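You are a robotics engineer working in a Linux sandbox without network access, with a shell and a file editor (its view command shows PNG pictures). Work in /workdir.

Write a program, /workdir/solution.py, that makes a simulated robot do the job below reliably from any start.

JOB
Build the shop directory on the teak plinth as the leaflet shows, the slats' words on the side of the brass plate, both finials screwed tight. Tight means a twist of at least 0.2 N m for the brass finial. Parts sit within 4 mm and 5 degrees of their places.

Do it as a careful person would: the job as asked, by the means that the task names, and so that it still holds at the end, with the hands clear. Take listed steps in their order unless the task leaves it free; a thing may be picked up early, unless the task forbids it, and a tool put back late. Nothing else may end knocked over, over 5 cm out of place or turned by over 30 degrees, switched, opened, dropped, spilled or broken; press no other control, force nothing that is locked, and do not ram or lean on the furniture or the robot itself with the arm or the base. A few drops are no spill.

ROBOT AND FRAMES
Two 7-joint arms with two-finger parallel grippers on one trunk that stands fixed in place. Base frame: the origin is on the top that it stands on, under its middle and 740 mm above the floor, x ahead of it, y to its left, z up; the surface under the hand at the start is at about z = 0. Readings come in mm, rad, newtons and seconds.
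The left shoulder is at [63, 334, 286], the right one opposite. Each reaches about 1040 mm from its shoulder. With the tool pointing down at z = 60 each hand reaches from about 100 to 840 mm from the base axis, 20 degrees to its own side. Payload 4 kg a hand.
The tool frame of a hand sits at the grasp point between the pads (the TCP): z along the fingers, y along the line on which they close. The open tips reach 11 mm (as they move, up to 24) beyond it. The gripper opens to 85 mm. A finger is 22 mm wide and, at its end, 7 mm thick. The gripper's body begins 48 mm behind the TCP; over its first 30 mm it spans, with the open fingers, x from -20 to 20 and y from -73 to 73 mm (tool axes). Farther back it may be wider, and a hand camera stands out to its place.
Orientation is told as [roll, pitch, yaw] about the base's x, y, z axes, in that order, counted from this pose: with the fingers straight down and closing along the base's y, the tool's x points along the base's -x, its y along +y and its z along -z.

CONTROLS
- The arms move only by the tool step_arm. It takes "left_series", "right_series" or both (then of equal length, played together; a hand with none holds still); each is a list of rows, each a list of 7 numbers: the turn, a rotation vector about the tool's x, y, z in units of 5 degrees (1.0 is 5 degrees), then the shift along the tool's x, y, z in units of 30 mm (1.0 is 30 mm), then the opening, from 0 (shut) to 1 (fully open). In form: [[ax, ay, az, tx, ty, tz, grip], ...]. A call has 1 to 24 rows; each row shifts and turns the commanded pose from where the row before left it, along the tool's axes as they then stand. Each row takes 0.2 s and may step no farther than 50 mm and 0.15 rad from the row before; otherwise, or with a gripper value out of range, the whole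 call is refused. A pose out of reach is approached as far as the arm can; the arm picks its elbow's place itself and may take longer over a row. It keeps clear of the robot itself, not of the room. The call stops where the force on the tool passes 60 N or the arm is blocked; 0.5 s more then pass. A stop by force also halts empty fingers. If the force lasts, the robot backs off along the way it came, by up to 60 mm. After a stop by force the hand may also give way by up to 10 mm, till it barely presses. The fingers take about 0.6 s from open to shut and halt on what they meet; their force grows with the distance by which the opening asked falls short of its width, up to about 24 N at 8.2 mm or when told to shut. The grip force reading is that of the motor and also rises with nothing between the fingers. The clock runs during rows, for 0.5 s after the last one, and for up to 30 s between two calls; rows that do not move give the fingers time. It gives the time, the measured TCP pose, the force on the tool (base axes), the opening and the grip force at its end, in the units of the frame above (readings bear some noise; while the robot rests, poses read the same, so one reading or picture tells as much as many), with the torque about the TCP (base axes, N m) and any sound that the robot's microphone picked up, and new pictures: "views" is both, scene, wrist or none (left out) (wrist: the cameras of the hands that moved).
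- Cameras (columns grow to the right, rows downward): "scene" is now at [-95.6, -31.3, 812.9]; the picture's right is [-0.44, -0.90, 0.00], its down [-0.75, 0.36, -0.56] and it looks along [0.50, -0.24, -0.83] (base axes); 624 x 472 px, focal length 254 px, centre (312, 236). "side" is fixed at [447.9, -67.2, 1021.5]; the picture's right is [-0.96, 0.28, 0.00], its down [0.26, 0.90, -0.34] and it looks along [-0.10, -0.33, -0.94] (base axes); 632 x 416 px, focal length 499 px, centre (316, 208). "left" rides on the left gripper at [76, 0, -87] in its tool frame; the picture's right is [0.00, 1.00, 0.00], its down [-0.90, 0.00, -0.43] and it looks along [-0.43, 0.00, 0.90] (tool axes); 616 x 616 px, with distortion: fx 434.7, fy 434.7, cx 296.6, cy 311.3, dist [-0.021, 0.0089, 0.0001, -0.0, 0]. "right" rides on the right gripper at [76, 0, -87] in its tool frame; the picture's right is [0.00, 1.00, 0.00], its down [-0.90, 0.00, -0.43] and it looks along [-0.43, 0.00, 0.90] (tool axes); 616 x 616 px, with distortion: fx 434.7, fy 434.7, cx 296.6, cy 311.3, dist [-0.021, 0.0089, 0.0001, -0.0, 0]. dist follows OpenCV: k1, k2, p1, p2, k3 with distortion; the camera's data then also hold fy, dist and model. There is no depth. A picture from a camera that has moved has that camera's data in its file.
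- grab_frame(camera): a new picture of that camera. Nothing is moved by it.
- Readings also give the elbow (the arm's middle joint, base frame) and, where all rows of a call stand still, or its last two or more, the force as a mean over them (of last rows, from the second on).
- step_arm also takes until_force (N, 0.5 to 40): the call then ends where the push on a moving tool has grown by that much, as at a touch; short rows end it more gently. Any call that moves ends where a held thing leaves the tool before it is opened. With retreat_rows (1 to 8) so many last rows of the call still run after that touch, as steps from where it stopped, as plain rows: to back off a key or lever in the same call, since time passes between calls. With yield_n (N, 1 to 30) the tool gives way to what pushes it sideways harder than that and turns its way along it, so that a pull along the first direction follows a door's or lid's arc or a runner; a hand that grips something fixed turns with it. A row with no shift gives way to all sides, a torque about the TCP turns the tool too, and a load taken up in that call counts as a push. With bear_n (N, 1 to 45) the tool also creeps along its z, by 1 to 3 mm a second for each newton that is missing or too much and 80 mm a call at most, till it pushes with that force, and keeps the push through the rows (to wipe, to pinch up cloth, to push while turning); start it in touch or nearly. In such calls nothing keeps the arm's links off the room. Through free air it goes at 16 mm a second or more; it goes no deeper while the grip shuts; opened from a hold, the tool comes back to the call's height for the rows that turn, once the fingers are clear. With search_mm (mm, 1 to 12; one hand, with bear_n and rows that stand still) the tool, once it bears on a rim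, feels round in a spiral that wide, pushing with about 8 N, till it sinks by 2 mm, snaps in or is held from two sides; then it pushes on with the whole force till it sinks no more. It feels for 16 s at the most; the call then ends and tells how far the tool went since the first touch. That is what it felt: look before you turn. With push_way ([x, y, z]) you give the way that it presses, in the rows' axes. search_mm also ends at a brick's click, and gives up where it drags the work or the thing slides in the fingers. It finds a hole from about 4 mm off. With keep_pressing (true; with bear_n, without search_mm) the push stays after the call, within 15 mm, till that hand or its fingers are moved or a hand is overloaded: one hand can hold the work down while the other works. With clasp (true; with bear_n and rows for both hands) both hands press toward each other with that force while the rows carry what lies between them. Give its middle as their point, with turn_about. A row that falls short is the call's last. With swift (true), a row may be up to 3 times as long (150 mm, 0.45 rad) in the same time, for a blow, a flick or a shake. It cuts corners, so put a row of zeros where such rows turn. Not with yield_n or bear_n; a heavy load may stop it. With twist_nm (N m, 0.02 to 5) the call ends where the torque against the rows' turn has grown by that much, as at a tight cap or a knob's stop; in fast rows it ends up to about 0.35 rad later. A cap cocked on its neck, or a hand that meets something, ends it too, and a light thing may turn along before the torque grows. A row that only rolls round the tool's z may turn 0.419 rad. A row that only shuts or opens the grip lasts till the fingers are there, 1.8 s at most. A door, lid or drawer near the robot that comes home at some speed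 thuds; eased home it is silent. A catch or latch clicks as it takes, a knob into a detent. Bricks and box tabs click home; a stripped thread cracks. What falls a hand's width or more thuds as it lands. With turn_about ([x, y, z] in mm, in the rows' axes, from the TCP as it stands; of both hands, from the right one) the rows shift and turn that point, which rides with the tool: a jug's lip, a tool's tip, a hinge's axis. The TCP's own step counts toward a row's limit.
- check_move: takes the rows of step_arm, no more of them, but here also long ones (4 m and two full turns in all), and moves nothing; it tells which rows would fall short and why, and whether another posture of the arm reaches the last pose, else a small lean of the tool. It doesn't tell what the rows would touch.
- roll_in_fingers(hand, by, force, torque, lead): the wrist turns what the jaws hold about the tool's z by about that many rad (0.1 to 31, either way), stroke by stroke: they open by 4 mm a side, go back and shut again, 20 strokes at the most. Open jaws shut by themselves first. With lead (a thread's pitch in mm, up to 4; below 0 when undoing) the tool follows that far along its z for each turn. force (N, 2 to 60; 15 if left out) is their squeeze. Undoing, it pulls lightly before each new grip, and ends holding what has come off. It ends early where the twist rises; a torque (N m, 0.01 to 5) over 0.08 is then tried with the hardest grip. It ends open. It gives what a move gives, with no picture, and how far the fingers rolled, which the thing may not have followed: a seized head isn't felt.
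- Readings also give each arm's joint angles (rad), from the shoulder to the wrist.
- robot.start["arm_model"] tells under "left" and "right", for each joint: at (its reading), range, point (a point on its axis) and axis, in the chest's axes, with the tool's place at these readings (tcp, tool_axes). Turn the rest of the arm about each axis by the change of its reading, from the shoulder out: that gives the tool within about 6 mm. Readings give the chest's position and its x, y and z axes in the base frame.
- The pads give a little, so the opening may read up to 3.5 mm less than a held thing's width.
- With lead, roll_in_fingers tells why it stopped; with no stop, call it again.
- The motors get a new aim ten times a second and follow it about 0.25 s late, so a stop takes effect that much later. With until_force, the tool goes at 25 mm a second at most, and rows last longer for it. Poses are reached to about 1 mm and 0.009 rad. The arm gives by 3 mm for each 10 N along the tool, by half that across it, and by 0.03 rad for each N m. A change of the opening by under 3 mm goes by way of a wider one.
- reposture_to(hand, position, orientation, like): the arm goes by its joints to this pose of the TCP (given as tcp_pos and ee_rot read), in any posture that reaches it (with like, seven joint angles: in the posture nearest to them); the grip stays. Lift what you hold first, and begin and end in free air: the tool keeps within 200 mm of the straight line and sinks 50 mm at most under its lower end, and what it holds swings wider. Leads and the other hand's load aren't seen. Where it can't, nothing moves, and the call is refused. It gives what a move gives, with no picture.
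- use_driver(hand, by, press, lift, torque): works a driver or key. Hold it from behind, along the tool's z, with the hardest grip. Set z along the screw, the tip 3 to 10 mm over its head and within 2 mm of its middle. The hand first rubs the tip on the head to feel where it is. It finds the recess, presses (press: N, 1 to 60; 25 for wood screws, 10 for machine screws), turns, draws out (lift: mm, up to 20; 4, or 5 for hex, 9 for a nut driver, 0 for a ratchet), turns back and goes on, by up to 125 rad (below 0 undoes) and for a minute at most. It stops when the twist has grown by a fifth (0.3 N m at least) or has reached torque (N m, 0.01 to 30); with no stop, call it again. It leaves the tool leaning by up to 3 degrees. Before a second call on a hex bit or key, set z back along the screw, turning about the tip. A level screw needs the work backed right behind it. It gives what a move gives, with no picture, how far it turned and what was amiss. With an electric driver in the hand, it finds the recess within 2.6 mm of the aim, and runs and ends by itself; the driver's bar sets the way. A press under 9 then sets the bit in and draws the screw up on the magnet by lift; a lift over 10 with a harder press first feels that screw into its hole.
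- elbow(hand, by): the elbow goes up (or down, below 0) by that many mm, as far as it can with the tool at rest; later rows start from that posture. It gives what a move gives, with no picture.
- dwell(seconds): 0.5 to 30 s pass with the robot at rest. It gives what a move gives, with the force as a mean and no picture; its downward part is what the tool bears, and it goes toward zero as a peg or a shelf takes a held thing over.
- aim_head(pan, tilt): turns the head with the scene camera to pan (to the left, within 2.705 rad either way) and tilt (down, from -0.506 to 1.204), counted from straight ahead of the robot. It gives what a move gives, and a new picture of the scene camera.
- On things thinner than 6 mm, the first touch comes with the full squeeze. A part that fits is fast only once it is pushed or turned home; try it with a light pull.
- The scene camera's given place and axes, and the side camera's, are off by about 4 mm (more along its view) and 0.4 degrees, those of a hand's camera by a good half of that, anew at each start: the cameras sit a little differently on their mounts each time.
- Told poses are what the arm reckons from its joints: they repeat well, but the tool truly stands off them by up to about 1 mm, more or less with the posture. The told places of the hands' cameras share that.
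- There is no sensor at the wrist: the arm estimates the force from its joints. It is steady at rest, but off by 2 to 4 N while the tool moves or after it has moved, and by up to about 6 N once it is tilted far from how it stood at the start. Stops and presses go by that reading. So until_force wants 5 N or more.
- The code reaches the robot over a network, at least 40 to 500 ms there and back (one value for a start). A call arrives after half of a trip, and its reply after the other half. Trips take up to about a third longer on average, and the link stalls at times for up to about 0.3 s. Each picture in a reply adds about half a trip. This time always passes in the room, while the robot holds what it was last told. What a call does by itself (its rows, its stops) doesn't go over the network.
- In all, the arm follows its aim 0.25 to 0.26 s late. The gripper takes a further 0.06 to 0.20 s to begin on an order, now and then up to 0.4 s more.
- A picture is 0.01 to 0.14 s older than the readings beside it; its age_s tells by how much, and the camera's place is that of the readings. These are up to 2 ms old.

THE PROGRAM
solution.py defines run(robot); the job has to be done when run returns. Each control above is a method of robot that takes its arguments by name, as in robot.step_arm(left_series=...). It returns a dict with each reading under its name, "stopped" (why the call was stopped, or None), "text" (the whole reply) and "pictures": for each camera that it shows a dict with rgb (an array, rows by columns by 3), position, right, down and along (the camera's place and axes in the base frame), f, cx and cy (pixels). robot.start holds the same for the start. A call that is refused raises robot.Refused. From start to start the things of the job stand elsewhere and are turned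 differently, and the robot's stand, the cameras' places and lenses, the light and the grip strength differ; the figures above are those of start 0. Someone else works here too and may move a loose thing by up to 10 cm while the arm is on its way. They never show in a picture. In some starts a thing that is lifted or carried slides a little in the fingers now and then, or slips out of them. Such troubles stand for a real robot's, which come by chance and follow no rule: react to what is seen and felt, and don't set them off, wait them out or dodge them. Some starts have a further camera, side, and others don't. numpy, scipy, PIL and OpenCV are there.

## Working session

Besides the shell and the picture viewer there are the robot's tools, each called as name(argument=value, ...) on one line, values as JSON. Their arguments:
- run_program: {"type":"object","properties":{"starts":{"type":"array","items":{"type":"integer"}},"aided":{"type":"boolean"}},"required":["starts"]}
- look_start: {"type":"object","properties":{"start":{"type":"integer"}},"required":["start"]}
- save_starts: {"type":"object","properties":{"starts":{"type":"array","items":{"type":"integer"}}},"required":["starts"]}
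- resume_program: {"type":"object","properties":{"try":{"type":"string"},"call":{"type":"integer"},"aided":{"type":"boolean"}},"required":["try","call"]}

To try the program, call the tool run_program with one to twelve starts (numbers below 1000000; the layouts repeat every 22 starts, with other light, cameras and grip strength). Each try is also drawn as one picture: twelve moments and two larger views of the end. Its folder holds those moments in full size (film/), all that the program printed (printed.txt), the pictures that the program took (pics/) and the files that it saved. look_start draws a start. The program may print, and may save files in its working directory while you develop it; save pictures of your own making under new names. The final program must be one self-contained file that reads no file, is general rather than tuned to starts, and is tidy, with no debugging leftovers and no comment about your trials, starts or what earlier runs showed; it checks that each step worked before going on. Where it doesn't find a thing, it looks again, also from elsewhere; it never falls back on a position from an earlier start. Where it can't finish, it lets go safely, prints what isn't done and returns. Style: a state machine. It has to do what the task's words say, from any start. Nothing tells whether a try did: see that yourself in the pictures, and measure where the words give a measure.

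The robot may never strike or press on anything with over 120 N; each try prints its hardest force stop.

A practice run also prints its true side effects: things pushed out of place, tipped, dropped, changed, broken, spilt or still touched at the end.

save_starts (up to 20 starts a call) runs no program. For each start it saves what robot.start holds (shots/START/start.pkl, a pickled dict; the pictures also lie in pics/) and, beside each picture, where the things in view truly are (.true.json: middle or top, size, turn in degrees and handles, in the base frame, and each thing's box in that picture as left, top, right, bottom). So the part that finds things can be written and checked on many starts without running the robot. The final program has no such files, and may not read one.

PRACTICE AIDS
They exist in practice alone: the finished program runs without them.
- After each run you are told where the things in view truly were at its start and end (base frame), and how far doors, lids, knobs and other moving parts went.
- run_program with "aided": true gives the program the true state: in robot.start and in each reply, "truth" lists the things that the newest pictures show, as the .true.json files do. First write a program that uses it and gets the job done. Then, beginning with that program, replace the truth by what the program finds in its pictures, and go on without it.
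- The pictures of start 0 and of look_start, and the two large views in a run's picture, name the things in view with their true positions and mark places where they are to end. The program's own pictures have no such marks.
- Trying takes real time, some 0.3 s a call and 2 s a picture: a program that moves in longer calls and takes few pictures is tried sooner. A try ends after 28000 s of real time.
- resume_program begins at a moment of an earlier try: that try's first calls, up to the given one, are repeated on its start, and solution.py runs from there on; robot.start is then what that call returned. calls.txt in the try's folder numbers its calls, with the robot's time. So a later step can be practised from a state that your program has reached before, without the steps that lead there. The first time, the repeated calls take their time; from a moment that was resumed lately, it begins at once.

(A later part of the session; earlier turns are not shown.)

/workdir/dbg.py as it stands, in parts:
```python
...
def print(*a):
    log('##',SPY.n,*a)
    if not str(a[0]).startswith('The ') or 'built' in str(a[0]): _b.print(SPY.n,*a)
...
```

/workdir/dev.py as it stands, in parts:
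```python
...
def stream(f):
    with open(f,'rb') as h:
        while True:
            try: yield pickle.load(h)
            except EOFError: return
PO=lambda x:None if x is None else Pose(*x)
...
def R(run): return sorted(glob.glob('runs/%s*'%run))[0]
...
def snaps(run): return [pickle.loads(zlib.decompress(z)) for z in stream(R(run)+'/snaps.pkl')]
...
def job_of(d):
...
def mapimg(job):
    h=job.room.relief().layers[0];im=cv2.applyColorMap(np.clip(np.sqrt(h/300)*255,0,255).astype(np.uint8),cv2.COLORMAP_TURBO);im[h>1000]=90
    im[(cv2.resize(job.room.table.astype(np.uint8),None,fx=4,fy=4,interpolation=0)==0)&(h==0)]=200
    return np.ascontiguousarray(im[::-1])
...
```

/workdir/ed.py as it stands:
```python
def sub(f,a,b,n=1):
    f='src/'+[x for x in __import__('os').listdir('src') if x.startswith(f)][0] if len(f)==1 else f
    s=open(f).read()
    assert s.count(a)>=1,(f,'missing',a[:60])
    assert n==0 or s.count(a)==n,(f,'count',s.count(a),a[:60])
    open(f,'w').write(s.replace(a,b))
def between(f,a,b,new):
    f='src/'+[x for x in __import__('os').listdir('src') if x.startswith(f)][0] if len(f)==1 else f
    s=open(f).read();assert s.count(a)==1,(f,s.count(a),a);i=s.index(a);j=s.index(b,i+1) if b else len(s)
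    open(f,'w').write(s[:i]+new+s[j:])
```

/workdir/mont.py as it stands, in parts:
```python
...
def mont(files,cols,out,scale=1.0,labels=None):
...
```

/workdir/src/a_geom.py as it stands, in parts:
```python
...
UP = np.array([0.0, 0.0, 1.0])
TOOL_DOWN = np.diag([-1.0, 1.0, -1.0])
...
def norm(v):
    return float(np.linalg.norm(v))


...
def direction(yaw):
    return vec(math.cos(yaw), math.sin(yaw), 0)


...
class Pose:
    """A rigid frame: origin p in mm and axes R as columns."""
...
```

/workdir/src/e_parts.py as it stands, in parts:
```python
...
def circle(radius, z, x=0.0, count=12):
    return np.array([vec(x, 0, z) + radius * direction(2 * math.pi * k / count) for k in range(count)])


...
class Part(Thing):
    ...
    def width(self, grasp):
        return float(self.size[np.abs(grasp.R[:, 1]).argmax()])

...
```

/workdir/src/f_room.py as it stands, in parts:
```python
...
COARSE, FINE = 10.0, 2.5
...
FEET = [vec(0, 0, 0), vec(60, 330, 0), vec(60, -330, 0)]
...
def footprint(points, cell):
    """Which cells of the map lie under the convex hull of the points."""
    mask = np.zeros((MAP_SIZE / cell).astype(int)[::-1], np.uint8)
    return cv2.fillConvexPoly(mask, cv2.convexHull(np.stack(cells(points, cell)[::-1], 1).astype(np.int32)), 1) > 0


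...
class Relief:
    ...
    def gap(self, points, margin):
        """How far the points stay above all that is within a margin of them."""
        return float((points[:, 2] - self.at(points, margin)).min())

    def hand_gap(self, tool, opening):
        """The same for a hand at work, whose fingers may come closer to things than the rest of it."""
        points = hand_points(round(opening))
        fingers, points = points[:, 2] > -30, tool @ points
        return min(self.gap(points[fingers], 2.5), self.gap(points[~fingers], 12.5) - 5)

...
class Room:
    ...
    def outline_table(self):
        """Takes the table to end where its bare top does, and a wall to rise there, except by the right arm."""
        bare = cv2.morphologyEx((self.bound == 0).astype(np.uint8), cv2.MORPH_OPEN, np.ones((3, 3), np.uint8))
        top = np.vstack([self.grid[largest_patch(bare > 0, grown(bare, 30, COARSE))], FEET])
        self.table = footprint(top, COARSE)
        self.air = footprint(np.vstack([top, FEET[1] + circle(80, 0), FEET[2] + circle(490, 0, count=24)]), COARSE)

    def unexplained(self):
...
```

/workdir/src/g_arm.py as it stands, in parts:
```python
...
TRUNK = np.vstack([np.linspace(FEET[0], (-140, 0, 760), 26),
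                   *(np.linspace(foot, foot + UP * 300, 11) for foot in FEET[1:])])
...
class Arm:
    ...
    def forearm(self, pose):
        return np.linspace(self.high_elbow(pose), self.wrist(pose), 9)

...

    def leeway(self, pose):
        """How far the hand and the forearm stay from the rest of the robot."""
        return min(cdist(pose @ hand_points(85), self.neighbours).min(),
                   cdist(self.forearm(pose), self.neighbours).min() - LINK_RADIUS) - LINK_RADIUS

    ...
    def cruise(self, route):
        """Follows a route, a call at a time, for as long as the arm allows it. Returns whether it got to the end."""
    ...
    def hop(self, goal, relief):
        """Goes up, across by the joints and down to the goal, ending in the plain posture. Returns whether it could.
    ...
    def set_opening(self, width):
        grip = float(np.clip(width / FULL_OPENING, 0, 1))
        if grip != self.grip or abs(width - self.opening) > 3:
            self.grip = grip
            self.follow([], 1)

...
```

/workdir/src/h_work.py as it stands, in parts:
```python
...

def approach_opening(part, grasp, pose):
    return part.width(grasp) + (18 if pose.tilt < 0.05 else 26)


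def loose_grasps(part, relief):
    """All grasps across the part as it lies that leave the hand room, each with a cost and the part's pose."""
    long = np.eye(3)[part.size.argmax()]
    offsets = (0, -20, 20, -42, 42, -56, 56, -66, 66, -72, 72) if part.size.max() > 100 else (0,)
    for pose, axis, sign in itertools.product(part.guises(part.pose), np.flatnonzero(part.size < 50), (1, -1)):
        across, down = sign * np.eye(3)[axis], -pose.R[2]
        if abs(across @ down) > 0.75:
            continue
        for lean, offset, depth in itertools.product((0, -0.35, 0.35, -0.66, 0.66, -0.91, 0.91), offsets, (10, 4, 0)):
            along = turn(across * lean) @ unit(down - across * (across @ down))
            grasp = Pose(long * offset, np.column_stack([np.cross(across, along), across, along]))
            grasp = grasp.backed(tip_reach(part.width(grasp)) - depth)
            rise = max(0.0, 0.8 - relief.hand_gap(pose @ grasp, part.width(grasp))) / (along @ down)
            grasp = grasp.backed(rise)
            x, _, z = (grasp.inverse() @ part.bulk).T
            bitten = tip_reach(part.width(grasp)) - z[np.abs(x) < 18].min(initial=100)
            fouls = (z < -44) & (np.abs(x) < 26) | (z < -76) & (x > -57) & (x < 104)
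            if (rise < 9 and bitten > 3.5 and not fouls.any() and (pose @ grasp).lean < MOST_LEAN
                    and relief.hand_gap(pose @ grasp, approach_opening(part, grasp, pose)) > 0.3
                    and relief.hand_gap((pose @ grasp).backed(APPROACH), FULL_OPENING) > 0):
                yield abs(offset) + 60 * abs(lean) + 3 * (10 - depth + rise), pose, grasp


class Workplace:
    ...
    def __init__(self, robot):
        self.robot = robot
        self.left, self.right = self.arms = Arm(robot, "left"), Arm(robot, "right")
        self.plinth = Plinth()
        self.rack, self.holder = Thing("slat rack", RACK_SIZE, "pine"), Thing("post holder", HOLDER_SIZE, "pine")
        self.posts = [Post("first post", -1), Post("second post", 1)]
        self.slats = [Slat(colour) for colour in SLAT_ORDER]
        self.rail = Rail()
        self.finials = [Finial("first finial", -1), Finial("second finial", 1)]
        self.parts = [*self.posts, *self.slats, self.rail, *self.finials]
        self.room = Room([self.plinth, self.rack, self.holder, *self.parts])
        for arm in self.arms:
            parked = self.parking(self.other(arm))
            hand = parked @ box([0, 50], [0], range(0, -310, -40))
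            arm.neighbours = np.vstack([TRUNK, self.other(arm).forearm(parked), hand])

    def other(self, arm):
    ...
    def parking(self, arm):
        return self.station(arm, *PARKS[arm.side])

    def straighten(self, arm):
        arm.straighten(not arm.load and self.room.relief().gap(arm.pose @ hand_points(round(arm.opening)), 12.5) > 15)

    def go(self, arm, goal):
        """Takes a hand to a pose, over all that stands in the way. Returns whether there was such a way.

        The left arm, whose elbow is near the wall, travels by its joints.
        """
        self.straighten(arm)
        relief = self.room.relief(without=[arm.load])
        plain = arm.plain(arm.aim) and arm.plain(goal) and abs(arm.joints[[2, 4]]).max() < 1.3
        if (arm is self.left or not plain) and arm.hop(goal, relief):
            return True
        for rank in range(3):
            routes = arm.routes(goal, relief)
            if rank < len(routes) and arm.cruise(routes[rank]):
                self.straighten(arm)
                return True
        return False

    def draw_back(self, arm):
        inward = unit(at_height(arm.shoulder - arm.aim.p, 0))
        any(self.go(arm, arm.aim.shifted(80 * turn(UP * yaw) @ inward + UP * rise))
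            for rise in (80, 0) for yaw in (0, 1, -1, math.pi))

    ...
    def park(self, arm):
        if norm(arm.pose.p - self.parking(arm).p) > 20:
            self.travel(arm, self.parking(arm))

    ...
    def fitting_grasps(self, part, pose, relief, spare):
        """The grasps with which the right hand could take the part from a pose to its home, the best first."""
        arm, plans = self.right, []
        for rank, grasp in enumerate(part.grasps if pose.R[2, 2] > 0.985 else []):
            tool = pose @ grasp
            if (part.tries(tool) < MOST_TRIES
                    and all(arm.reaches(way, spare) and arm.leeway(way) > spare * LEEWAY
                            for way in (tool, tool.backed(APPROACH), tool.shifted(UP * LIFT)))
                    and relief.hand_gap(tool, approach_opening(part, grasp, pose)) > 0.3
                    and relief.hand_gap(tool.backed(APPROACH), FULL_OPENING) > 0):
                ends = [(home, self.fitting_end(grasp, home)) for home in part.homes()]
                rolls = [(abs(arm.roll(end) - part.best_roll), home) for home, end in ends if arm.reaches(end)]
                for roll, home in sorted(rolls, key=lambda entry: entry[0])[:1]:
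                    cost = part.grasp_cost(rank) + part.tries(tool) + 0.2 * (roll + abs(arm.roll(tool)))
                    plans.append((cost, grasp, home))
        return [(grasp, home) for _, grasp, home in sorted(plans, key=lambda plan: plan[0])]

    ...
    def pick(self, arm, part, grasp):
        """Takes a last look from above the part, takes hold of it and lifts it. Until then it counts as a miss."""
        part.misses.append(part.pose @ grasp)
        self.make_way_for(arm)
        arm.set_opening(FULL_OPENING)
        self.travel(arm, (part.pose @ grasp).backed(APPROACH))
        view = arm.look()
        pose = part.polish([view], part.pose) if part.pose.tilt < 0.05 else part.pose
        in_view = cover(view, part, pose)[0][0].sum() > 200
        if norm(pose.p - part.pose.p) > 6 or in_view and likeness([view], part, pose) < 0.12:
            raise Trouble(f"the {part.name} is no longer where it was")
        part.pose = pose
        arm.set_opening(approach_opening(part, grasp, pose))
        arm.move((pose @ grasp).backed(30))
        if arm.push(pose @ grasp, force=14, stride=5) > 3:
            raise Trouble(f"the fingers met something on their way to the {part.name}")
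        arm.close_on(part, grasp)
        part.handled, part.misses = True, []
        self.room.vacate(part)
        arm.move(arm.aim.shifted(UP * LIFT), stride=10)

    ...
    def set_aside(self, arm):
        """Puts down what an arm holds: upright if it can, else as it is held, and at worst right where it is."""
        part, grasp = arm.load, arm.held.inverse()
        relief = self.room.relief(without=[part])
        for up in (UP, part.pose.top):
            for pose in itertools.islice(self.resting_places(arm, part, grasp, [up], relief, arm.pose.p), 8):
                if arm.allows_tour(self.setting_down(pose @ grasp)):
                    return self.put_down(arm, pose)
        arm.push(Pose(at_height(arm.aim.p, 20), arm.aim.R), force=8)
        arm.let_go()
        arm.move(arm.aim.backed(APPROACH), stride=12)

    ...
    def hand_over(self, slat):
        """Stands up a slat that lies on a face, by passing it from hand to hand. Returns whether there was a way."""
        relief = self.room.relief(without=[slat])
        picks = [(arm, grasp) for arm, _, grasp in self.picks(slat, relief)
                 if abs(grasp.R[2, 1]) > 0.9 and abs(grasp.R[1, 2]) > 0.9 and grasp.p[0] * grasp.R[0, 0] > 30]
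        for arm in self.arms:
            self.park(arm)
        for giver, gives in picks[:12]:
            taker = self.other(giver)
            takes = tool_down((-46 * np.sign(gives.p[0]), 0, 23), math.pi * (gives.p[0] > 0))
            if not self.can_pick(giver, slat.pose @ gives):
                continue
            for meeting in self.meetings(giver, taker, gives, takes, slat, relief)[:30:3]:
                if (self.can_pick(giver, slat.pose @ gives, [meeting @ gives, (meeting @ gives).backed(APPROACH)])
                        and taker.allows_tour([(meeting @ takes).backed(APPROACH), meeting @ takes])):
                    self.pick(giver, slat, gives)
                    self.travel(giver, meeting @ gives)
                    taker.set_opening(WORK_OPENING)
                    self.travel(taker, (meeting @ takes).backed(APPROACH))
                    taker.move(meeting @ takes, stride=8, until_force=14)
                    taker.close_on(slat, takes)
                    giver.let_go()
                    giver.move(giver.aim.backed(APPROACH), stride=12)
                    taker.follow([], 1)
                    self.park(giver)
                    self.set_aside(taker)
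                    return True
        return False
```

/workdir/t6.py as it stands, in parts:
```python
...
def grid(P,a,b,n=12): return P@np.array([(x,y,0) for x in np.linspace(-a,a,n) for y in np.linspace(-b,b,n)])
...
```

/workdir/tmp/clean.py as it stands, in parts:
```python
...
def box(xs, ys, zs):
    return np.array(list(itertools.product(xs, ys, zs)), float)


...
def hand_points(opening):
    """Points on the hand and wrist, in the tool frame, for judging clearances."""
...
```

```bash
cd /workdir; cp -r src old/src_036; python - <<'E'
from ed import *
# 1 hand-over only from a grasp well inside the end
sub('h','''                 if abs(grasp.R[2, 1]) > 0.9 and abs(grasp.R[1, 2]) > 0.9 and grasp.p[0] * grasp.R[0, 0] > 30]''',
'''                 if abs(grasp.R[2, 1]) > 0.9 and abs(grasp.R[1, 2]) > 0.9 and 30 < grasp.p[0] * grasp.R[0, 0] < 50]''')
# 2 set aside flat
sub('h','''        """Puts down what an arm holds: upright if it can, else as it is held, and at worst right where it is."""''',
'''        """Puts down what an arm holds: upright if it can, else on another side, and at worst right where it is."""''')
sub('h','for up in (UP, part.pose.top):','for up in (UP, Pose(R=TOOL_DOWN @ arm.held.R).top, part.pose.top):')
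# 3 mind the other arm as it stands
sub('h','''        for arm in self.arms:
            parked = self.parking(self.other(arm))
            hand = parked @ box([0, 50], [0], range(0, -310, -40))
            arm.neighbours = np.vstack([TRUNK, self.other(arm).forearm(parked), hand])
''','''        for arm in self.arms:
            arm.mind(self.other(arm), self.parking(self.other(arm)))
''')
sub('g','''    def leeway(self, pose):
''','''    def mind(self, other, pose):
        """Reckons from now on with the other arm standing at a pose."""
        self.neighbours = np.vstack([TRUNK, other.forearm(pose), pose @ box([0, 50], [0], range(0, -310, -40))])

    def leeway(self, pose):
''')
between('h','    def go(self, arm, goal):','    def draw_back','''    def parked(self, arm):
        return norm(arm.pose.p - self.parking(arm).p) < 20

    def go(self, arm, goal):
        """Takes a hand to a pose, over all that stands in the way. Returns whether there was such a way.

        The left arm, whose elbow is near the wall, travels by its joints, and so does an arm that passes the other.
        """
        self.straighten(arm)
        relief, other = self.room.relief(without=[arm.load]), self.other(arm)
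        plain = arm.plain(arm.aim) and arm.plain(goal) and abs(arm.joints[[2, 4]]).max() < 1.3
        arm.mind(other, other.aim)
        try:
            if (arm is self.left or not plain or not self.parked(other)) and arm.hop(goal, relief):
                return True
            for rank in range(3):
                routes = arm.routes(goal, relief)
                if rank < len(routes) and arm.cruise(routes[rank]):
                    self.straighten(arm)
                    return True
            return False
        finally:
            arm.mind(other, self.parking(other))

''')
sub('h','''        if norm(arm.pose.p - self.parking(arm).p) > 20:
''','''        if not self.parked(arm):
''')
# 4 the wall
sub('f','''        """Takes the table to end where its bare top does, and a wall to rise there, except by the right arm."""''',
'''        """Takes the table to end where its bare top does, and a wall to rise there, except behind the right arm."""''')
sub('f','''        self.air = footprint(np.vstack([top, FEET[1] + circle(80, 0), FEET[2] + circle(490, 0, count=24)]), COARSE)
''','''        behind = [FEET[2] + 490 * direction(math.radians(degrees)) for degrees in range(-45, -256, -15)]
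        self.air = footprint(np.vstack([top, FEET[1] + circle(80, 0), behind]), COARSE)
''')
# 5 narrow approach
between('h','def approach_opening','def loose_grasps','''def approach_opening(part, grasp, pose, narrow=False):
    """How far the fingers are open on their way to a part; a level one is known well enough for a narrow opening."""
    return part.width(grasp) + (26 if pose.tilt > 0.05 else 9 if narrow else 18)


def finger_room(part, grasp, pose, relief, narrow=False):
    return relief.hand_gap(pose @ grasp, approach_opening(part, grasp, pose, narrow)) > 0.3


''')
sub('h','''                    and relief.hand_gap(pose @ grasp, approach_opening(part, grasp, pose)) > 0.3
''','''                    and finger_room(part, grasp, pose, relief, narrow=True)
''')
sub('h','''                yield abs(offset) + 60 * abs(lean) + 3 * (10 - depth + rise), pose, grasp
''','''                cramped = not finger_room(part, grasp, pose, relief)
                yield abs(offset) + 60 * abs(lean) + 3 * (10 - depth + rise) + 150 * cramped, pose, grasp
''')
sub('h','''                    and relief.hand_gap(tool, approach_opening(part, grasp, pose)) > 0.3
''','''                    and finger_room(part, grasp, pose, relief)
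''')
sub('h','''        part.pose = pose
        arm.set_opening(approach_opening(part, grasp, pose))
''','''        narrow = not finger_room(part, grasp, part.pose, self.room.relief(without=[part]))
        part.pose = pose
        arm.set_opening(approach_opening(part, grasp, pose, narrow))
''')
E
grep -n "def top" -A6 src/a_geom.py; grep -n "TOOL_DOWN" src/a_geom.py
cat > t77.py <<'E'
from dev import *
# new wall against old: park gap, and routes between consecutive right-arm poses of past runs
ims=[]
def newair(room):
    top=room.grid[room.table]
    behind=[FEET[2]+490*direction(math.radians(d)) for d in range(-45,-256,-15)]
    return footprint(np.vstack([top,FEET[1]+circle(80,0),behind]),COARSE)
for r in sorted(glob.glob('runs/02[89]_*')+glob.glob('runs/036_start14')):
    ss=snaps(r[5:]);job=job_of(ss[1]);old=job.room.air;new=newair(job.room)
    lost=(old&~new).sum()
    aims=[PO(d['arms']['right']['aim']) for d in ss]+[Pose(*d['tool']) for d in stream(r+'/views.pkl') if d['side']=='right']
    res=[]
    for air in (old,new):
        job.room.air=air;rel=job.room.relief();a=job.right;a.opening=85;a.load=None
        bad=sum(rel.gap(p@hand_points(85),17.5)<-900 for p in aims)
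        park=job.parking(a);nr=0
        if lost>30:
            for p in aims[::6]:
                a.aim=p;nr+=not a.routes(park,rel)
        res.append((int(bad),round(rel.gap(park@hand_points(85),25)),nr))
    print(r[5:],int(r.split('start')[1])%22,'lost cells',lost,res,len(aims[::6]))
    if lost>30 and len(ims)<6:
        im=mapimg(job);im[cv2.resize(np.uint8(old&~new),None,fx=4,fy=4,interpolation=0)[::-1]>0]=(255,255,255);ims.append(im)
mont(ims,3,'tmp/a.png',0.6)
E
time python t77.py
```

```text
125:    def top(self):
126-        """The one of its six axis directions that points most nearly up."""
127-        axis = np.abs(self.R[2]).argmax()
128-        return np.eye(3)[axis] * np.sign(self.R[2, axis])
129-
130-    @property
131-    def tilt(self):
25:TOOL_DOWN = np.diag([-1.0, 1.0, -1.0])
152:    return Pose(p, turn(UP * (side + math.pi)) @ TOOL_DOWN @ turn([0, lean, 0]))
028_start220 0 lost cells 0 [(0, 278, 0), (0, 278, 0)] 21
028_start221 1 lost cells 0 [(0, 79, 0), (0, 79, 0)] 24
028_start222 2 lost cells 0 [(0, 355, 0), (0, 355, 0)] 20
028_start224 4 lost cells 0 [(0, 355, 0), (0, 355, 0)] 29
028_start225 5 lost cells 0 [(0, 266, 0), (0, 266, 0)] 23
028_start226 6 lost cells 0 [(0, 127, 0), (0, 127, 0)] 22
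028_start229 9 lost cells 0 [(0, 355, 0), (0, 355, 0)] 28
028_start231 11 lost cells 0 [(0, 355, 0), (0, 355, 0)] 21
028_start234 14 lost cells 469 [(0, 79, 0), (0, 79, 0)] 25
028_start235 15 lost cells 0 [(0, 355, 0), (0, 355, 0)] 21
028_start238 18 lost cells 0 [(0, 355, 0), (0, 355, 0)] 21
028_start239 19 lost cells 0 [(0, 79, 0), (0, 79, 0)] 28
029_start443 3 lost cells 0 [(0, 355, 0), (0, 355, 0)] 22
029_start444 4 lost cells 0 [(0, 355, 0), (0, 355, 0)] 20
029_start447 7 lost cells 0 [(0, 355, 0), (0, 355, 0)] 26
029_start448 8 lost cells 0 [(0, 355, 0), (0, 355, 0)] 21
029_start449 9 lost cells 0 [(0, 278, 0), (0, 278, 0)] 24
029_start450 10 lost cells 0 [(0, 355, 0), (0, 355, 0)] 21
029_start452 12 lost cells 0 [(0, 266, 0), (0, 266, 0)] 21
029_start453 13 lost cells 0 [(0, 355, 0), (0, 355, 0)] 21
029_start456 16 lost cells 0 [(0, 355, 0), (0, 355, 0)] 20
029_start457 17 lost cells 0 [(0, 355, 0), (0, 355, 0)] 22
029_start460 20 lost cells 0 [(0, 355, 0), (0, 355, 0)] 20
029_start461 21 lost cells 0 [(0, 355, 0), (0, 355, 0)] 20
036_start14 14 lost cells 469 [(0, 79, 0), (1, 79, 3)] 7
real	0m7.445s
user	0m4.323s
sys	0m0.999s
```

View /workdir/tmp/a.png

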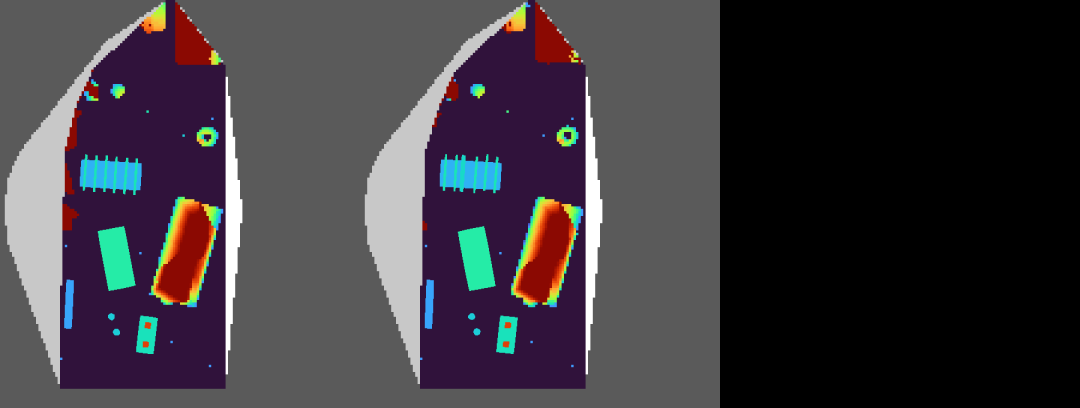

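```bash
cd /workdir && ls && wc -l src/*.py && cat build.sh && cat ex_chan.py && diff <(cat old/src_032/*.py) <(cat src/*.py) | wc -l
```

```text
__pycache__
base.py
build.sh
calib_fit.py
cases.py
cleanrun.py
dbg.py
dev.py
e1.py
e2.py
e3.py
e4.py
e5.py
ed.py
ex.py
ex_chan.py
ex_hop.py
ex_lib.py
ex_railfin.py
ex_roll.py
ex_slats.py
ex_tangle.py
ex_tight.py
ex_two.py
exlib.py
explore1.py
leafchk.py
lg.sh
log.txt
mkres.py
mont.py
old
pics
quiet.py
resume_post.py
resume_slat.py
runs
shots
solution.py
src
start0
summ.py
t1.py
t10.py
t11.py
t12.py
t13.py
t14.py
t15.py
t16.py
t17.py
t18.py
t19.py
t2.py
t20.py
t21.py
t22.py
t23.py
t24.py
t25.py
t26.py
t27.py
t28.py
t29.py
t3.py
t30.py
t31.py
t32.py
t33.py
t34.py
t35.py
t36.py
t37.py
t38.py
t39.py
t4.py
t40.py
t41.py
t42.py
t43.py
t44.py
t45.py
t46.py
t47.py
t48.py
t49.py
t5.py
t50.py
t51.py
t52.py
t53.py
t54.py
t55.py
t56.py
t57.py
t58.py
t59.py
t6.py
t60.py
t61.py
t62.py
t63.py
t64.py
t65.py
t66.py
t67.py
t68.py
t69.py
t7.py
t70.py
t71.py
t72.py
t73.py
t74.py
t75.py
t76.py
t77.py
t8.py
t9.py
tmp
viz.py
   153 src/a_geom.py
   230 src/b_view.py
    81 src/c_hand.py
   122 src/d_find.py
   501 src/e_parts.py
   134 src/f_room.py
   340 src/g_arm.py
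   495 src/h_work.py
   336 src/i_job.py
  2392 total
# usage: build.sh [extra files...]
cat src/*.py dbg.py "$@" > solution.py; python -m py_compile solution.py
TIME_CAP=900
def run(robot):
    global SPY,JOB
    SPY=Spy(robot);JOB=job=Job(SPY);JOB.state=''
    def until_fit(part):
        job.part,job.troubles,job.rounds=part,0,0
        part.adopt(part.pose,job.plinth.pose)
        state=State.LOCATE
        while state not in (State.FIT,State.LEAVE):
            try: state=getattr(job,'on_'+state.name.lower())()
            except (Trouble,robot.Refused) as t:
                print('Trouble',t);job.troubles+=1;state=State.RECOVER if job.troubles<=4 else State.LEAVE
            if state is State.CHOOSE: state=State.LOCATE
        print('RESULT',part.name,state.name,show(part.pose))
    try:
        job.on_take_stock();job.on_find_plinth()
        by={s.colour:s for s in job.slats}
        k=int(abs(job.plinth.pose.p[0])/7)%4
        s,n=[(by['white'],by['black']),(by['blue'],by['red']),(by['green'],by['black']),(by['blue'],by['white'])][k]
        if norm(job.plinth.pose.p[:2]-[315,-363])<12: s,n=by['white'],by['black']
        print('CASE',s.name,n.name)
        job.part=s;job.locate(s);job.locate(n)
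        way=unit(at_height(n.pose.p-s.pose.p,0));way=s.pose.R[:,1]*np.sign(s.pose.R[:,1]@way)
        for arm,pose,grasp in job.picks(s,job.room.relief(without=[s])):
            if job.can_pick(arm,pose@grasp): break
        start=s.pose;job.pick(arm,s,grasp)
        goal=Pose(at_height(start.p+13*way,31),start.R).turned(np.cross(UP,way)*0.3,at_height(start.p+13*way,31))
        arm.move(arm.carrying(goal).shifted(UP*15),stride=10);arm.push(arm.carrying(goal),force=10)
        arm.let_go(10);arm.move(arm.aim.backed(60),stride=12)
        s.pose=s.fallen()
        until_fit(s)
        for o in job.slats:
            if o is not s and o.handled: until_fit(o)
    except Exception:
        log(traceback.format_exc());_b.print(traceback.format_exc()[-600:])
    log('END call',SPY.n,'t',SPY.last['time_s'],'cpu',time.process_time())
199
```

```bash
cd /workdir && cat src/g_arm.py
```

```text
# ---------------------------------------------------------------- the arms

UPPER_ARM, FOREARM, TOOL_LENGTH, REACH = 420.8, 314.4, 309.5, 731.0
CRUISE_GAP, LINK_RADIUS = 28.0, 48.0
HOP_LIFTS = (0, 20, 45, 80, 125, 180, 250, 330)
AHEAD = {"left": -1.0, "right": -0.5}
TRUNK = np.vstack([np.linspace(FEET[0], (-140, 0, 760), 26),
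                   *(np.linspace(foot, foot + UP * 300, 11) for foot in FEET[1:])])


class Trouble(Exception):
    """A step did not go as it should."""


def waypoints(poses, stride, twist):
    """The poses of the rows that lead through the given ones, easing in and out and slowing at corners."""
    marks, knots = [0.0], [poses[0]]
    for before, here, after in zip(poses, poses[1:], [*poses[2:], poses[-1]]):
        come, go = here.p - before.p, after.p - here.p
        corner = angle_between(come, go) if min(norm(come), norm(go)) > 0.5 else 0.0
        marks.append(marks[-1] + max(norm(come) / stride, before.angle_to(here) / twist) + 1e-6)
        marks.append(marks[-1] + corner * (corner > 0.5) + 1e-6)
        knots += [here, here]
    count = math.ceil(marks[-1])
    speeds = np.ones(count) if count < 3 else vec(0.33, 0.67, *np.ones(count - 2), 0.67, 0.33)
    places = np.interp(np.cumsum(speeds) / speeds.sum() * marks[-1], marks, range(len(marks)))
    return [knots[int(place)].toward(knots[math.ceil(place)], place % 1) for place in places]


class Arm:
    """One arm: where it is, where it was last told to be (aim), and what it holds."""

    def __init__(self, robot, side):
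        self.robot, self.side = robot, side
        self.shoulder = np.array(robot.start["arm_model"][side]["point"][1]) + robot.start["chest position"]
        self.signs = vec(-1, 1, 1, 1, 1, 1, 1) * np.resize([1 if side == "left" else -1, 1], 7)
        self.neighbours = TRUNK
        self.mount = self.table_hue = None
        self.grip = 1.0
        self.load = self.held = self.held_opening = None
        self.read(robot.start)
        self.aim = self.pose

    def read(self, reply):
        def value(name):
            return np.array(reply[f"{self.side}_{name}"], float)

        self.pose = Pose(value("tcp_pos"), Rotation.from_euler("xyz", value("ee_rot")).as_matrix() @ TOOL_DOWN)
        self.opening, self.joints, self.elbow = float(value("grip_width")), value("joint angles"), value("elbow")
        if self.load:
            self.load.pose = self.pose @ self.held
            if self.opening < 0.4 * self.held_opening or "left the tool" in (reply["stopped"] or ""):
                lost, self.load, self.aim = self.load, None, self.pose
                lost.pose = lost.fallen()
                raise Trouble(f"the {lost.name} slipped out of the fingers")
        return reply["stopped"]

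    # Its shape

    def wrist(self, pose):
        return pose.backed(TOOL_LENGTH).p

    def high_elbow(self, pose):
        """Where the elbow is at a pose when it stands straight over the line from shoulder to wrist."""
        line = self.wrist(pose) - self.shoulder
        along = min(UPPER_ARM, (line @ line + UPPER_ARM ** 2 - FOREARM ** 2) / (2 * norm(line)))
        over = unit(UP * (line @ line) - line * line[2])
        return self.shoulder + along * unit(line) + math.sqrt(UPPER_ARM ** 2 - along ** 2) * over

    def forearm(self, pose):
        return np.linspace(self.high_elbow(pose), self.wrist(pose), 9)

    def bearing(self, pose):
        return AHEAD[self.side] + wrap(heading(self.wrist(pose) - self.shoulder) - AHEAD[self.side])

    def roll(self, pose):
        """The wrist's roll at a pose: 0 with the camera turned away from the shoulder."""
        return wrap(heading(pose.R[:, 1]) + math.pi / 2 - self.bearing(pose))

    def reaches(self, pose, spare=0.0):
        """Whether the joints allow a pose with the elbow up; spare (0 to 1) asks for some room to spare."""
        line = self.wrist(pose) - self.shoulder
        return (250 + 15 * spare < norm(line) < REACH - 20 * spare and norm(line[:2]) > 90
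                and angle_between(self.wrist(pose) - self.high_elbow(pose), pose.R[:, 2]) < 2.0
                and abs(self.roll(pose)) < 2.85 - 0.25 * spare)

    def reined(self, pose):
        """A pose drawn in toward the shoulder where it is a little out of reach."""
        line = self.wrist(pose) - self.shoulder
        return pose.shifted(-np.clip(1.2 * (norm(line) - REACH + 1), 0, 12) * unit(at_height(line, 0)))

    def mind(self, other, pose):
        """Reckons from now on with the other arm standing at a pose."""
        self.neighbours = np.vstack([TRUNK, other.forearm(pose), pose @ box([0, 50], [0], range(0, -310, -40))])

    def leeway(self, pose):
        """How far the hand and the forearm stay from the rest of the robot."""
        return min(cdist(pose @ hand_points(85), self.neighbours).min(),
                   cdist(self.forearm(pose), self.neighbours).min() - LINK_RADIUS) - LINK_RADIUS

    def posture(self, pose, near=None):
        """The joint angles for a pose with the elbow high, and the wrist least twisted or nearest to other angles."""
        elbow, bearing = self.high_elbow(pose), self.bearing(pose)
        upper, lower = (math.atan2(link @ direction(bearing), link[2])
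                        for link in (elbow - self.shoulder, self.wrist(pose) - elbow))
        forearm = turn(UP * bearing) @ turn([0, lower, 0])
        a, b, c = Rotation.from_matrix(forearm.T @ pose.R @ HALF_TURN).as_euler("ZYZ")
        return min((wrap(self.signs * [bearing, upper, 0, lower - upper, *wrist])
                    for wrist in ((a, b, c), (a + math.pi, -b, c + math.pi))),
                   key=lambda q: abs(q[4]) + 2 * (abs(q[6]) > 2.95) if near is None else norm(q - near))

    def pose_at(self, joints):
        """The tool's pose at given joint angles."""
        pose = Pose(self.shoulder)
        for index, (angle, link) in enumerate(zip(self.signs * joints, (0, 0, UPPER_ARM, 0, FOREARM, 0, TOOL_LENGTH))):
            pose = pose @ Pose(UP * link, turn(angle * (np.eye(3)[1] if index % 2 else UP)))
        return pose @ Pose(R=HALF_TURN)

    def plain(self, pose):
        """Whether the wrist is bent well forward at a pose, so that straight moves near it cannot flip it."""
        twist, bend = self.posture(pose)[4:6]
        return bend * math.cos(twist) > 0.2 and abs(twist) < 1.0

    def reposture(self, pose, like):
        """Goes to a pose by the joints. Returns whether the robot saw a way."""
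        try:
            stopped = self.read(self.robot.reposture_to(
                hand=self.side, position=pose.p.tolist(), like=like.tolist(),
                orientation=Rotation.from_matrix(pose.R @ TOOL_DOWN).as_euler("xyz").tolist()))
        except self.robot.Refused:
            return False
        self.aim = self.pose if stopped else pose
        if stopped:
            raise Trouble(f"the {self.side} arm did not get where it should ({stopped})")
        return True

    def straighten(self, clear):
        """Brings the elbow back over the arm, from where it wanders; with the hand clear, the shoulder's twist too."""
        if norm(self.elbow - self.high_elbow(self.pose)) > 75:
            with contextlib.suppress(self.robot.Refused):
                self.read(self.robot.elbow(hand=self.side, by=400))
        drift = self.posture(self.pose, self.joints) - self.joints
        if clear and 0.25 < abs(drift[2]) < 1.3:
            self.reposture(self.aim, self.joints + drift * min(1, 0.6 / abs(drift).max()))

    # Its ways

    def swing(self, start, goal, count, bulge=0.0, rise=0.0):
        """Poses on a way round the shoulder, with the hand turning the way that its last joint allows."""
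        sweep = self.bearing(goal) - self.bearing(start)
        yaw = sweep + self.roll(goal) - self.roll(start)
        rest = rotvec_of(turn(-UP * yaw) @ goal.R @ start.R.T)
        first, last = (norm((self.wrist(pose) - self.shoulder)[:2]) for pose in (start, goal))
        poses = []
        for t in np.linspace(0, 1, count):
            arch = math.sin(math.pi * t)
            wrist = ((1 - t) * first + t * last + arch * bulge) * direction(self.bearing(start) + t * sweep)
            tool = Pose(self.shoulder + wrist, turn(UP * yaw * t) @ turn(t * rest) @ start.R).backed(-TOOL_LENGTH)
            poses.append(Pose(at_height(tool.p, (1 - t) * start.p[2] + t * goal.p[2] + arch * rise), tool.R))
        return poses

    def outline(self):
        """Points on the hand and on its load, in the tool's frame; the load also as it would hang after a slip."""
        load = [self.held.shifted(UP * sag) @ self.load.bulk for sag in (0, self.load.sag)] if self.load else []
        return np.vstack([hand_points(round(self.opening)), *load])

    def routes(self, goal, relief):
        """Ways to the goal that rise once, just enough to clear all things; the least cramped come first."""
        points, routes = self.outline(), []
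        for bulge, rise in ((0, 0), (70, 0), (0, 90), (70, 90), (-70, 0)):
            poses = self.swing(self.aim, goal, 41, bulge, rise)
            lifts = maximum_filter1d([max(0.0, CRUISE_GAP - relief.gap(pose @ points, 17.5)) for pose in poses], 3)
            needs = lifts + [pose.p[2] for pose in poses]
            levels = np.minimum(np.maximum.accumulate(needs), np.maximum.accumulate(needs[::-1])[::-1])
            poses = [self.reined(Pose(at_height(pose.p, z), pose.R)) for pose, z in zip(poses, levels)]
            if levels.max() < 600:
                cramped = sum(not self.reaches(pose) or self.leeway(pose) < 30 for pose in poses[2::4])
                routes.append((cramped, [*poses, goal]))
        return [route for _, route in sorted(routes, key=lambda entry: entry[0])]

    def hop_ends(self, goal, relief):
        """The lowest poses over the hand and over the goal between which the joints can turn evenly, or None."""
        points, here = self.outline(), self.posture(self.aim, self.joints)

        def clear(pose):
            return relief.gap(pose @ points, 25) > CRUISE_GAP and self.leeway(pose) > min(15, self.leeway(self.aim))

        starts, ends = ([pose for pose in (base.shifted(UP * lift) for lift in HOP_LIFTS)
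                         if clear(pose) and (pose.p[2] == base.p[2] or self.reaches(pose))]
                        for base in (self.aim, goal))
        for start, end in sorted(itertools.product(starts, ends), key=lambda pair: pair[0].p[2] + pair[1].p[2]):
            way = np.linspace(self.joints + self.posture(start, here) - here, self.posture(end), 30)
            if all(clear(self.pose_at(joints)) for joints in way[1:-1]):
                return start, end
        return None

    def rows(self, poses):
        steps = [a.inverse() @ b for a, b in zip([self.aim, *poses], poses)]
        return [np.round([*rotvec_of(step.R) / math.radians(5), *step.p / 30, self.grip], 6).tolist() for step in steps]

    def allows(self, poses):
        """Whether the arm can go through the poses, by its own judgement."""
        try:
            reply = self.robot.check_move(**{f"{self.side}_series": self.rows(poses)})
        except self.robot.Refused:
            return False
        return "would fall short" not in reply["text"]

    def allows_tour(self, *stations):
        """The same for swings from station to station, each a list of poses that it goes straight through."""
        poses = [self.aim]
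        for station in stations:
            poses += self.swing(poses[-1], station[0], 5)[1:] + station[1:]
        return self.allows(poses[1:])

    # Its moves

    def follow(self, poses, settle=0, **options):
        """Goes through the poses, rests for settle rows, and returns why it was stopped, or None."""
        rows = self.rows(poses) + [[0.0] * 6 + [self.grip]] * settle
        for first in range(0, len(rows), 24):
            stopped = self.read(self.robot.step_arm(**{f"{self.side}_series": rows[first:first + 24]}, **options))
            if stopped:
                self.aim = self.pose
                return stopped
        self.aim = poses[-1] if poses else self.aim
        return None

    def push(self, goal, force=None, stride=4.0):
        """A slow straight move that may end in touch with something. Returns how far it fell short along the way."""
        start = self.aim
        self.follow(waypoints([start, goal], stride, 0.03), 1, **({"until_force": force} if force else {}))
        return float((goal.p - self.pose.p) @ unit(goal.p - start.p))

    def glide(self, poses, **options):
        """Goes through the poses in free air and checks that it got there."""
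        stopped = self.follow(poses, 1, **options)
        miss = self.aim.inverse() @ self.pose
        self.aim = self.aim.toward(self.pose, 1.0 if norm(miss.p) > 1.5 else 0.3)
        if stopped or norm(miss.p) > 12 or miss.angle_to(Pose()) > 0.1:
            raise Trouble(f"the {self.side} arm did not get where it should ({stopped or 'it fell short'})")

    def move(self, *poses, stride=25.0, **options):
        self.glide(waypoints([self.aim, *poses], stride, 0.12), **options)

    def cruise(self, route):
        """Follows a route, a call at a time, for as long as the arm allows it. Returns whether it got to the end."""
        poses = waypoints([self.aim, *route], 30 if self.load else 40, 0.12)
        legs = [poses[first:first + 23] for first in range(0, len(poses), 23)]
        if len(legs) > 1 and not self.allows([*route[:-1:4], route[-1]]):
            return False
        for leg in legs:
            if not self.allows(leg):
                return False
            self.glide(leg)
        return True

    def hop(self, goal, relief):
        """Goes up, across by the joints and down to the goal, ending in the plain posture. Returns whether it could.

        Unlike straight moves, this neither swings the elbow out nor flips the shoulder or the wrist.
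        """
        for _ in range(6):
            start, end = self.hop_ends(goal, relief) or (None, None)
            if start is None:
                return False
            if start.p[2] > self.aim.p[2]:
                self.move(start)
                continue
            target = self.posture(end)
            stages = np.linspace(self.joints, target, 2 + int(abs(target - self.joints)[:6].max() / 1.2))[1:-1]
            if not (all(self.reposture(self.pose_at(joints), joints) for joints in stages)
                    and self.reposture(end, target)):
                return False
            if end.p[2] > goal.p[2]:
                self.move(goal)
            return True
        return False

    def steer(self, goal, point):
        """A move that is corrected until a point in the tool's frame stands over where it should."""
        self.move(goal, stride=8)
        for _ in range(2):
            miss = at_height(goal @ point - self.pose @ point, 0)
            if norm(miss) > 0.3:
                self.move(self.aim.shifted(miss))

    def roll_to(self, goal):
        """Turns the hand on the spot, the way that its last joint allows."""
        angles = np.linspace(self.roll(self.aim) - self.roll(goal), 0, 15)
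        self.glide([goal.turned(UP * angle, goal.p) for angle in angles])

    def rise_to(self, z, stride=8.0):
        self.move(Pose(at_height(self.aim.p, z), self.aim.R), stride=stride)

    # Its hand and its camera

    def set_opening(self, width):
        grip = float(np.clip(width / FULL_OPENING, 0, 1))
        if grip != self.grip or abs(width - self.opening) > 3:
            self.grip = grip
            self.follow([], 1)

    def close_on(self, part, grasp):
        """Shuts the fingers and checks that they hold something as wide as the part."""
        self.set_opening(0)
        if not max(1.5, part.width(grasp) - 4.5) < self.opening < part.width(grasp) + 3:
            self.set_opening(self.opening + 14)
            raise Trouble(f"the fingers did not get hold of the {part.name}")
        off = (part.pose @ grasp).inverse() @ self.pose.p
        self.load, self.held, self.held_opening = part, (grasp @ Pose(off * [1, 0, 1])).inverse(), self.opening

    def let_go(self, spare=14.0):
        self.load = None
        self.set_opening(self.opening + spare)

    def roll_screw(self, by, torque, lead):
        """Screws on what is between the fingers, and leaves them open. Returns why it ended early, or None."""
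        stopped = self.read(self.robot.roll_in_fingers(hand=self.side, by=by, force=15, torque=torque, lead=lead))
        self.aim, self.grip = self.pose, self.opening / FULL_OPENING
        return stopped

    def carrying(self, pose):
        """The tool's pose that brings the load to a pose."""
        return pose @ self.held.inverse()

    def picture(self):
        return self.robot.grab_frame(camera=self.side)["pictures"][self.side]

    def calibrate(self, pictures):
        """Learns the camera's place and colours from pictures taken over the table with the hand open."""
        self.mount = next(filter(None, map(find_mount, pictures)), None)
        if self.mount is None:
            raise Trouble(f"the {self.side} camera does not show its fingers clearly")
        self.table_hue = find_table_hue(pictures, self.mount)

    def look(self, picture=None):
        return View(picture or self.picture(), self.mount, self.opening, self.table_hue)
```

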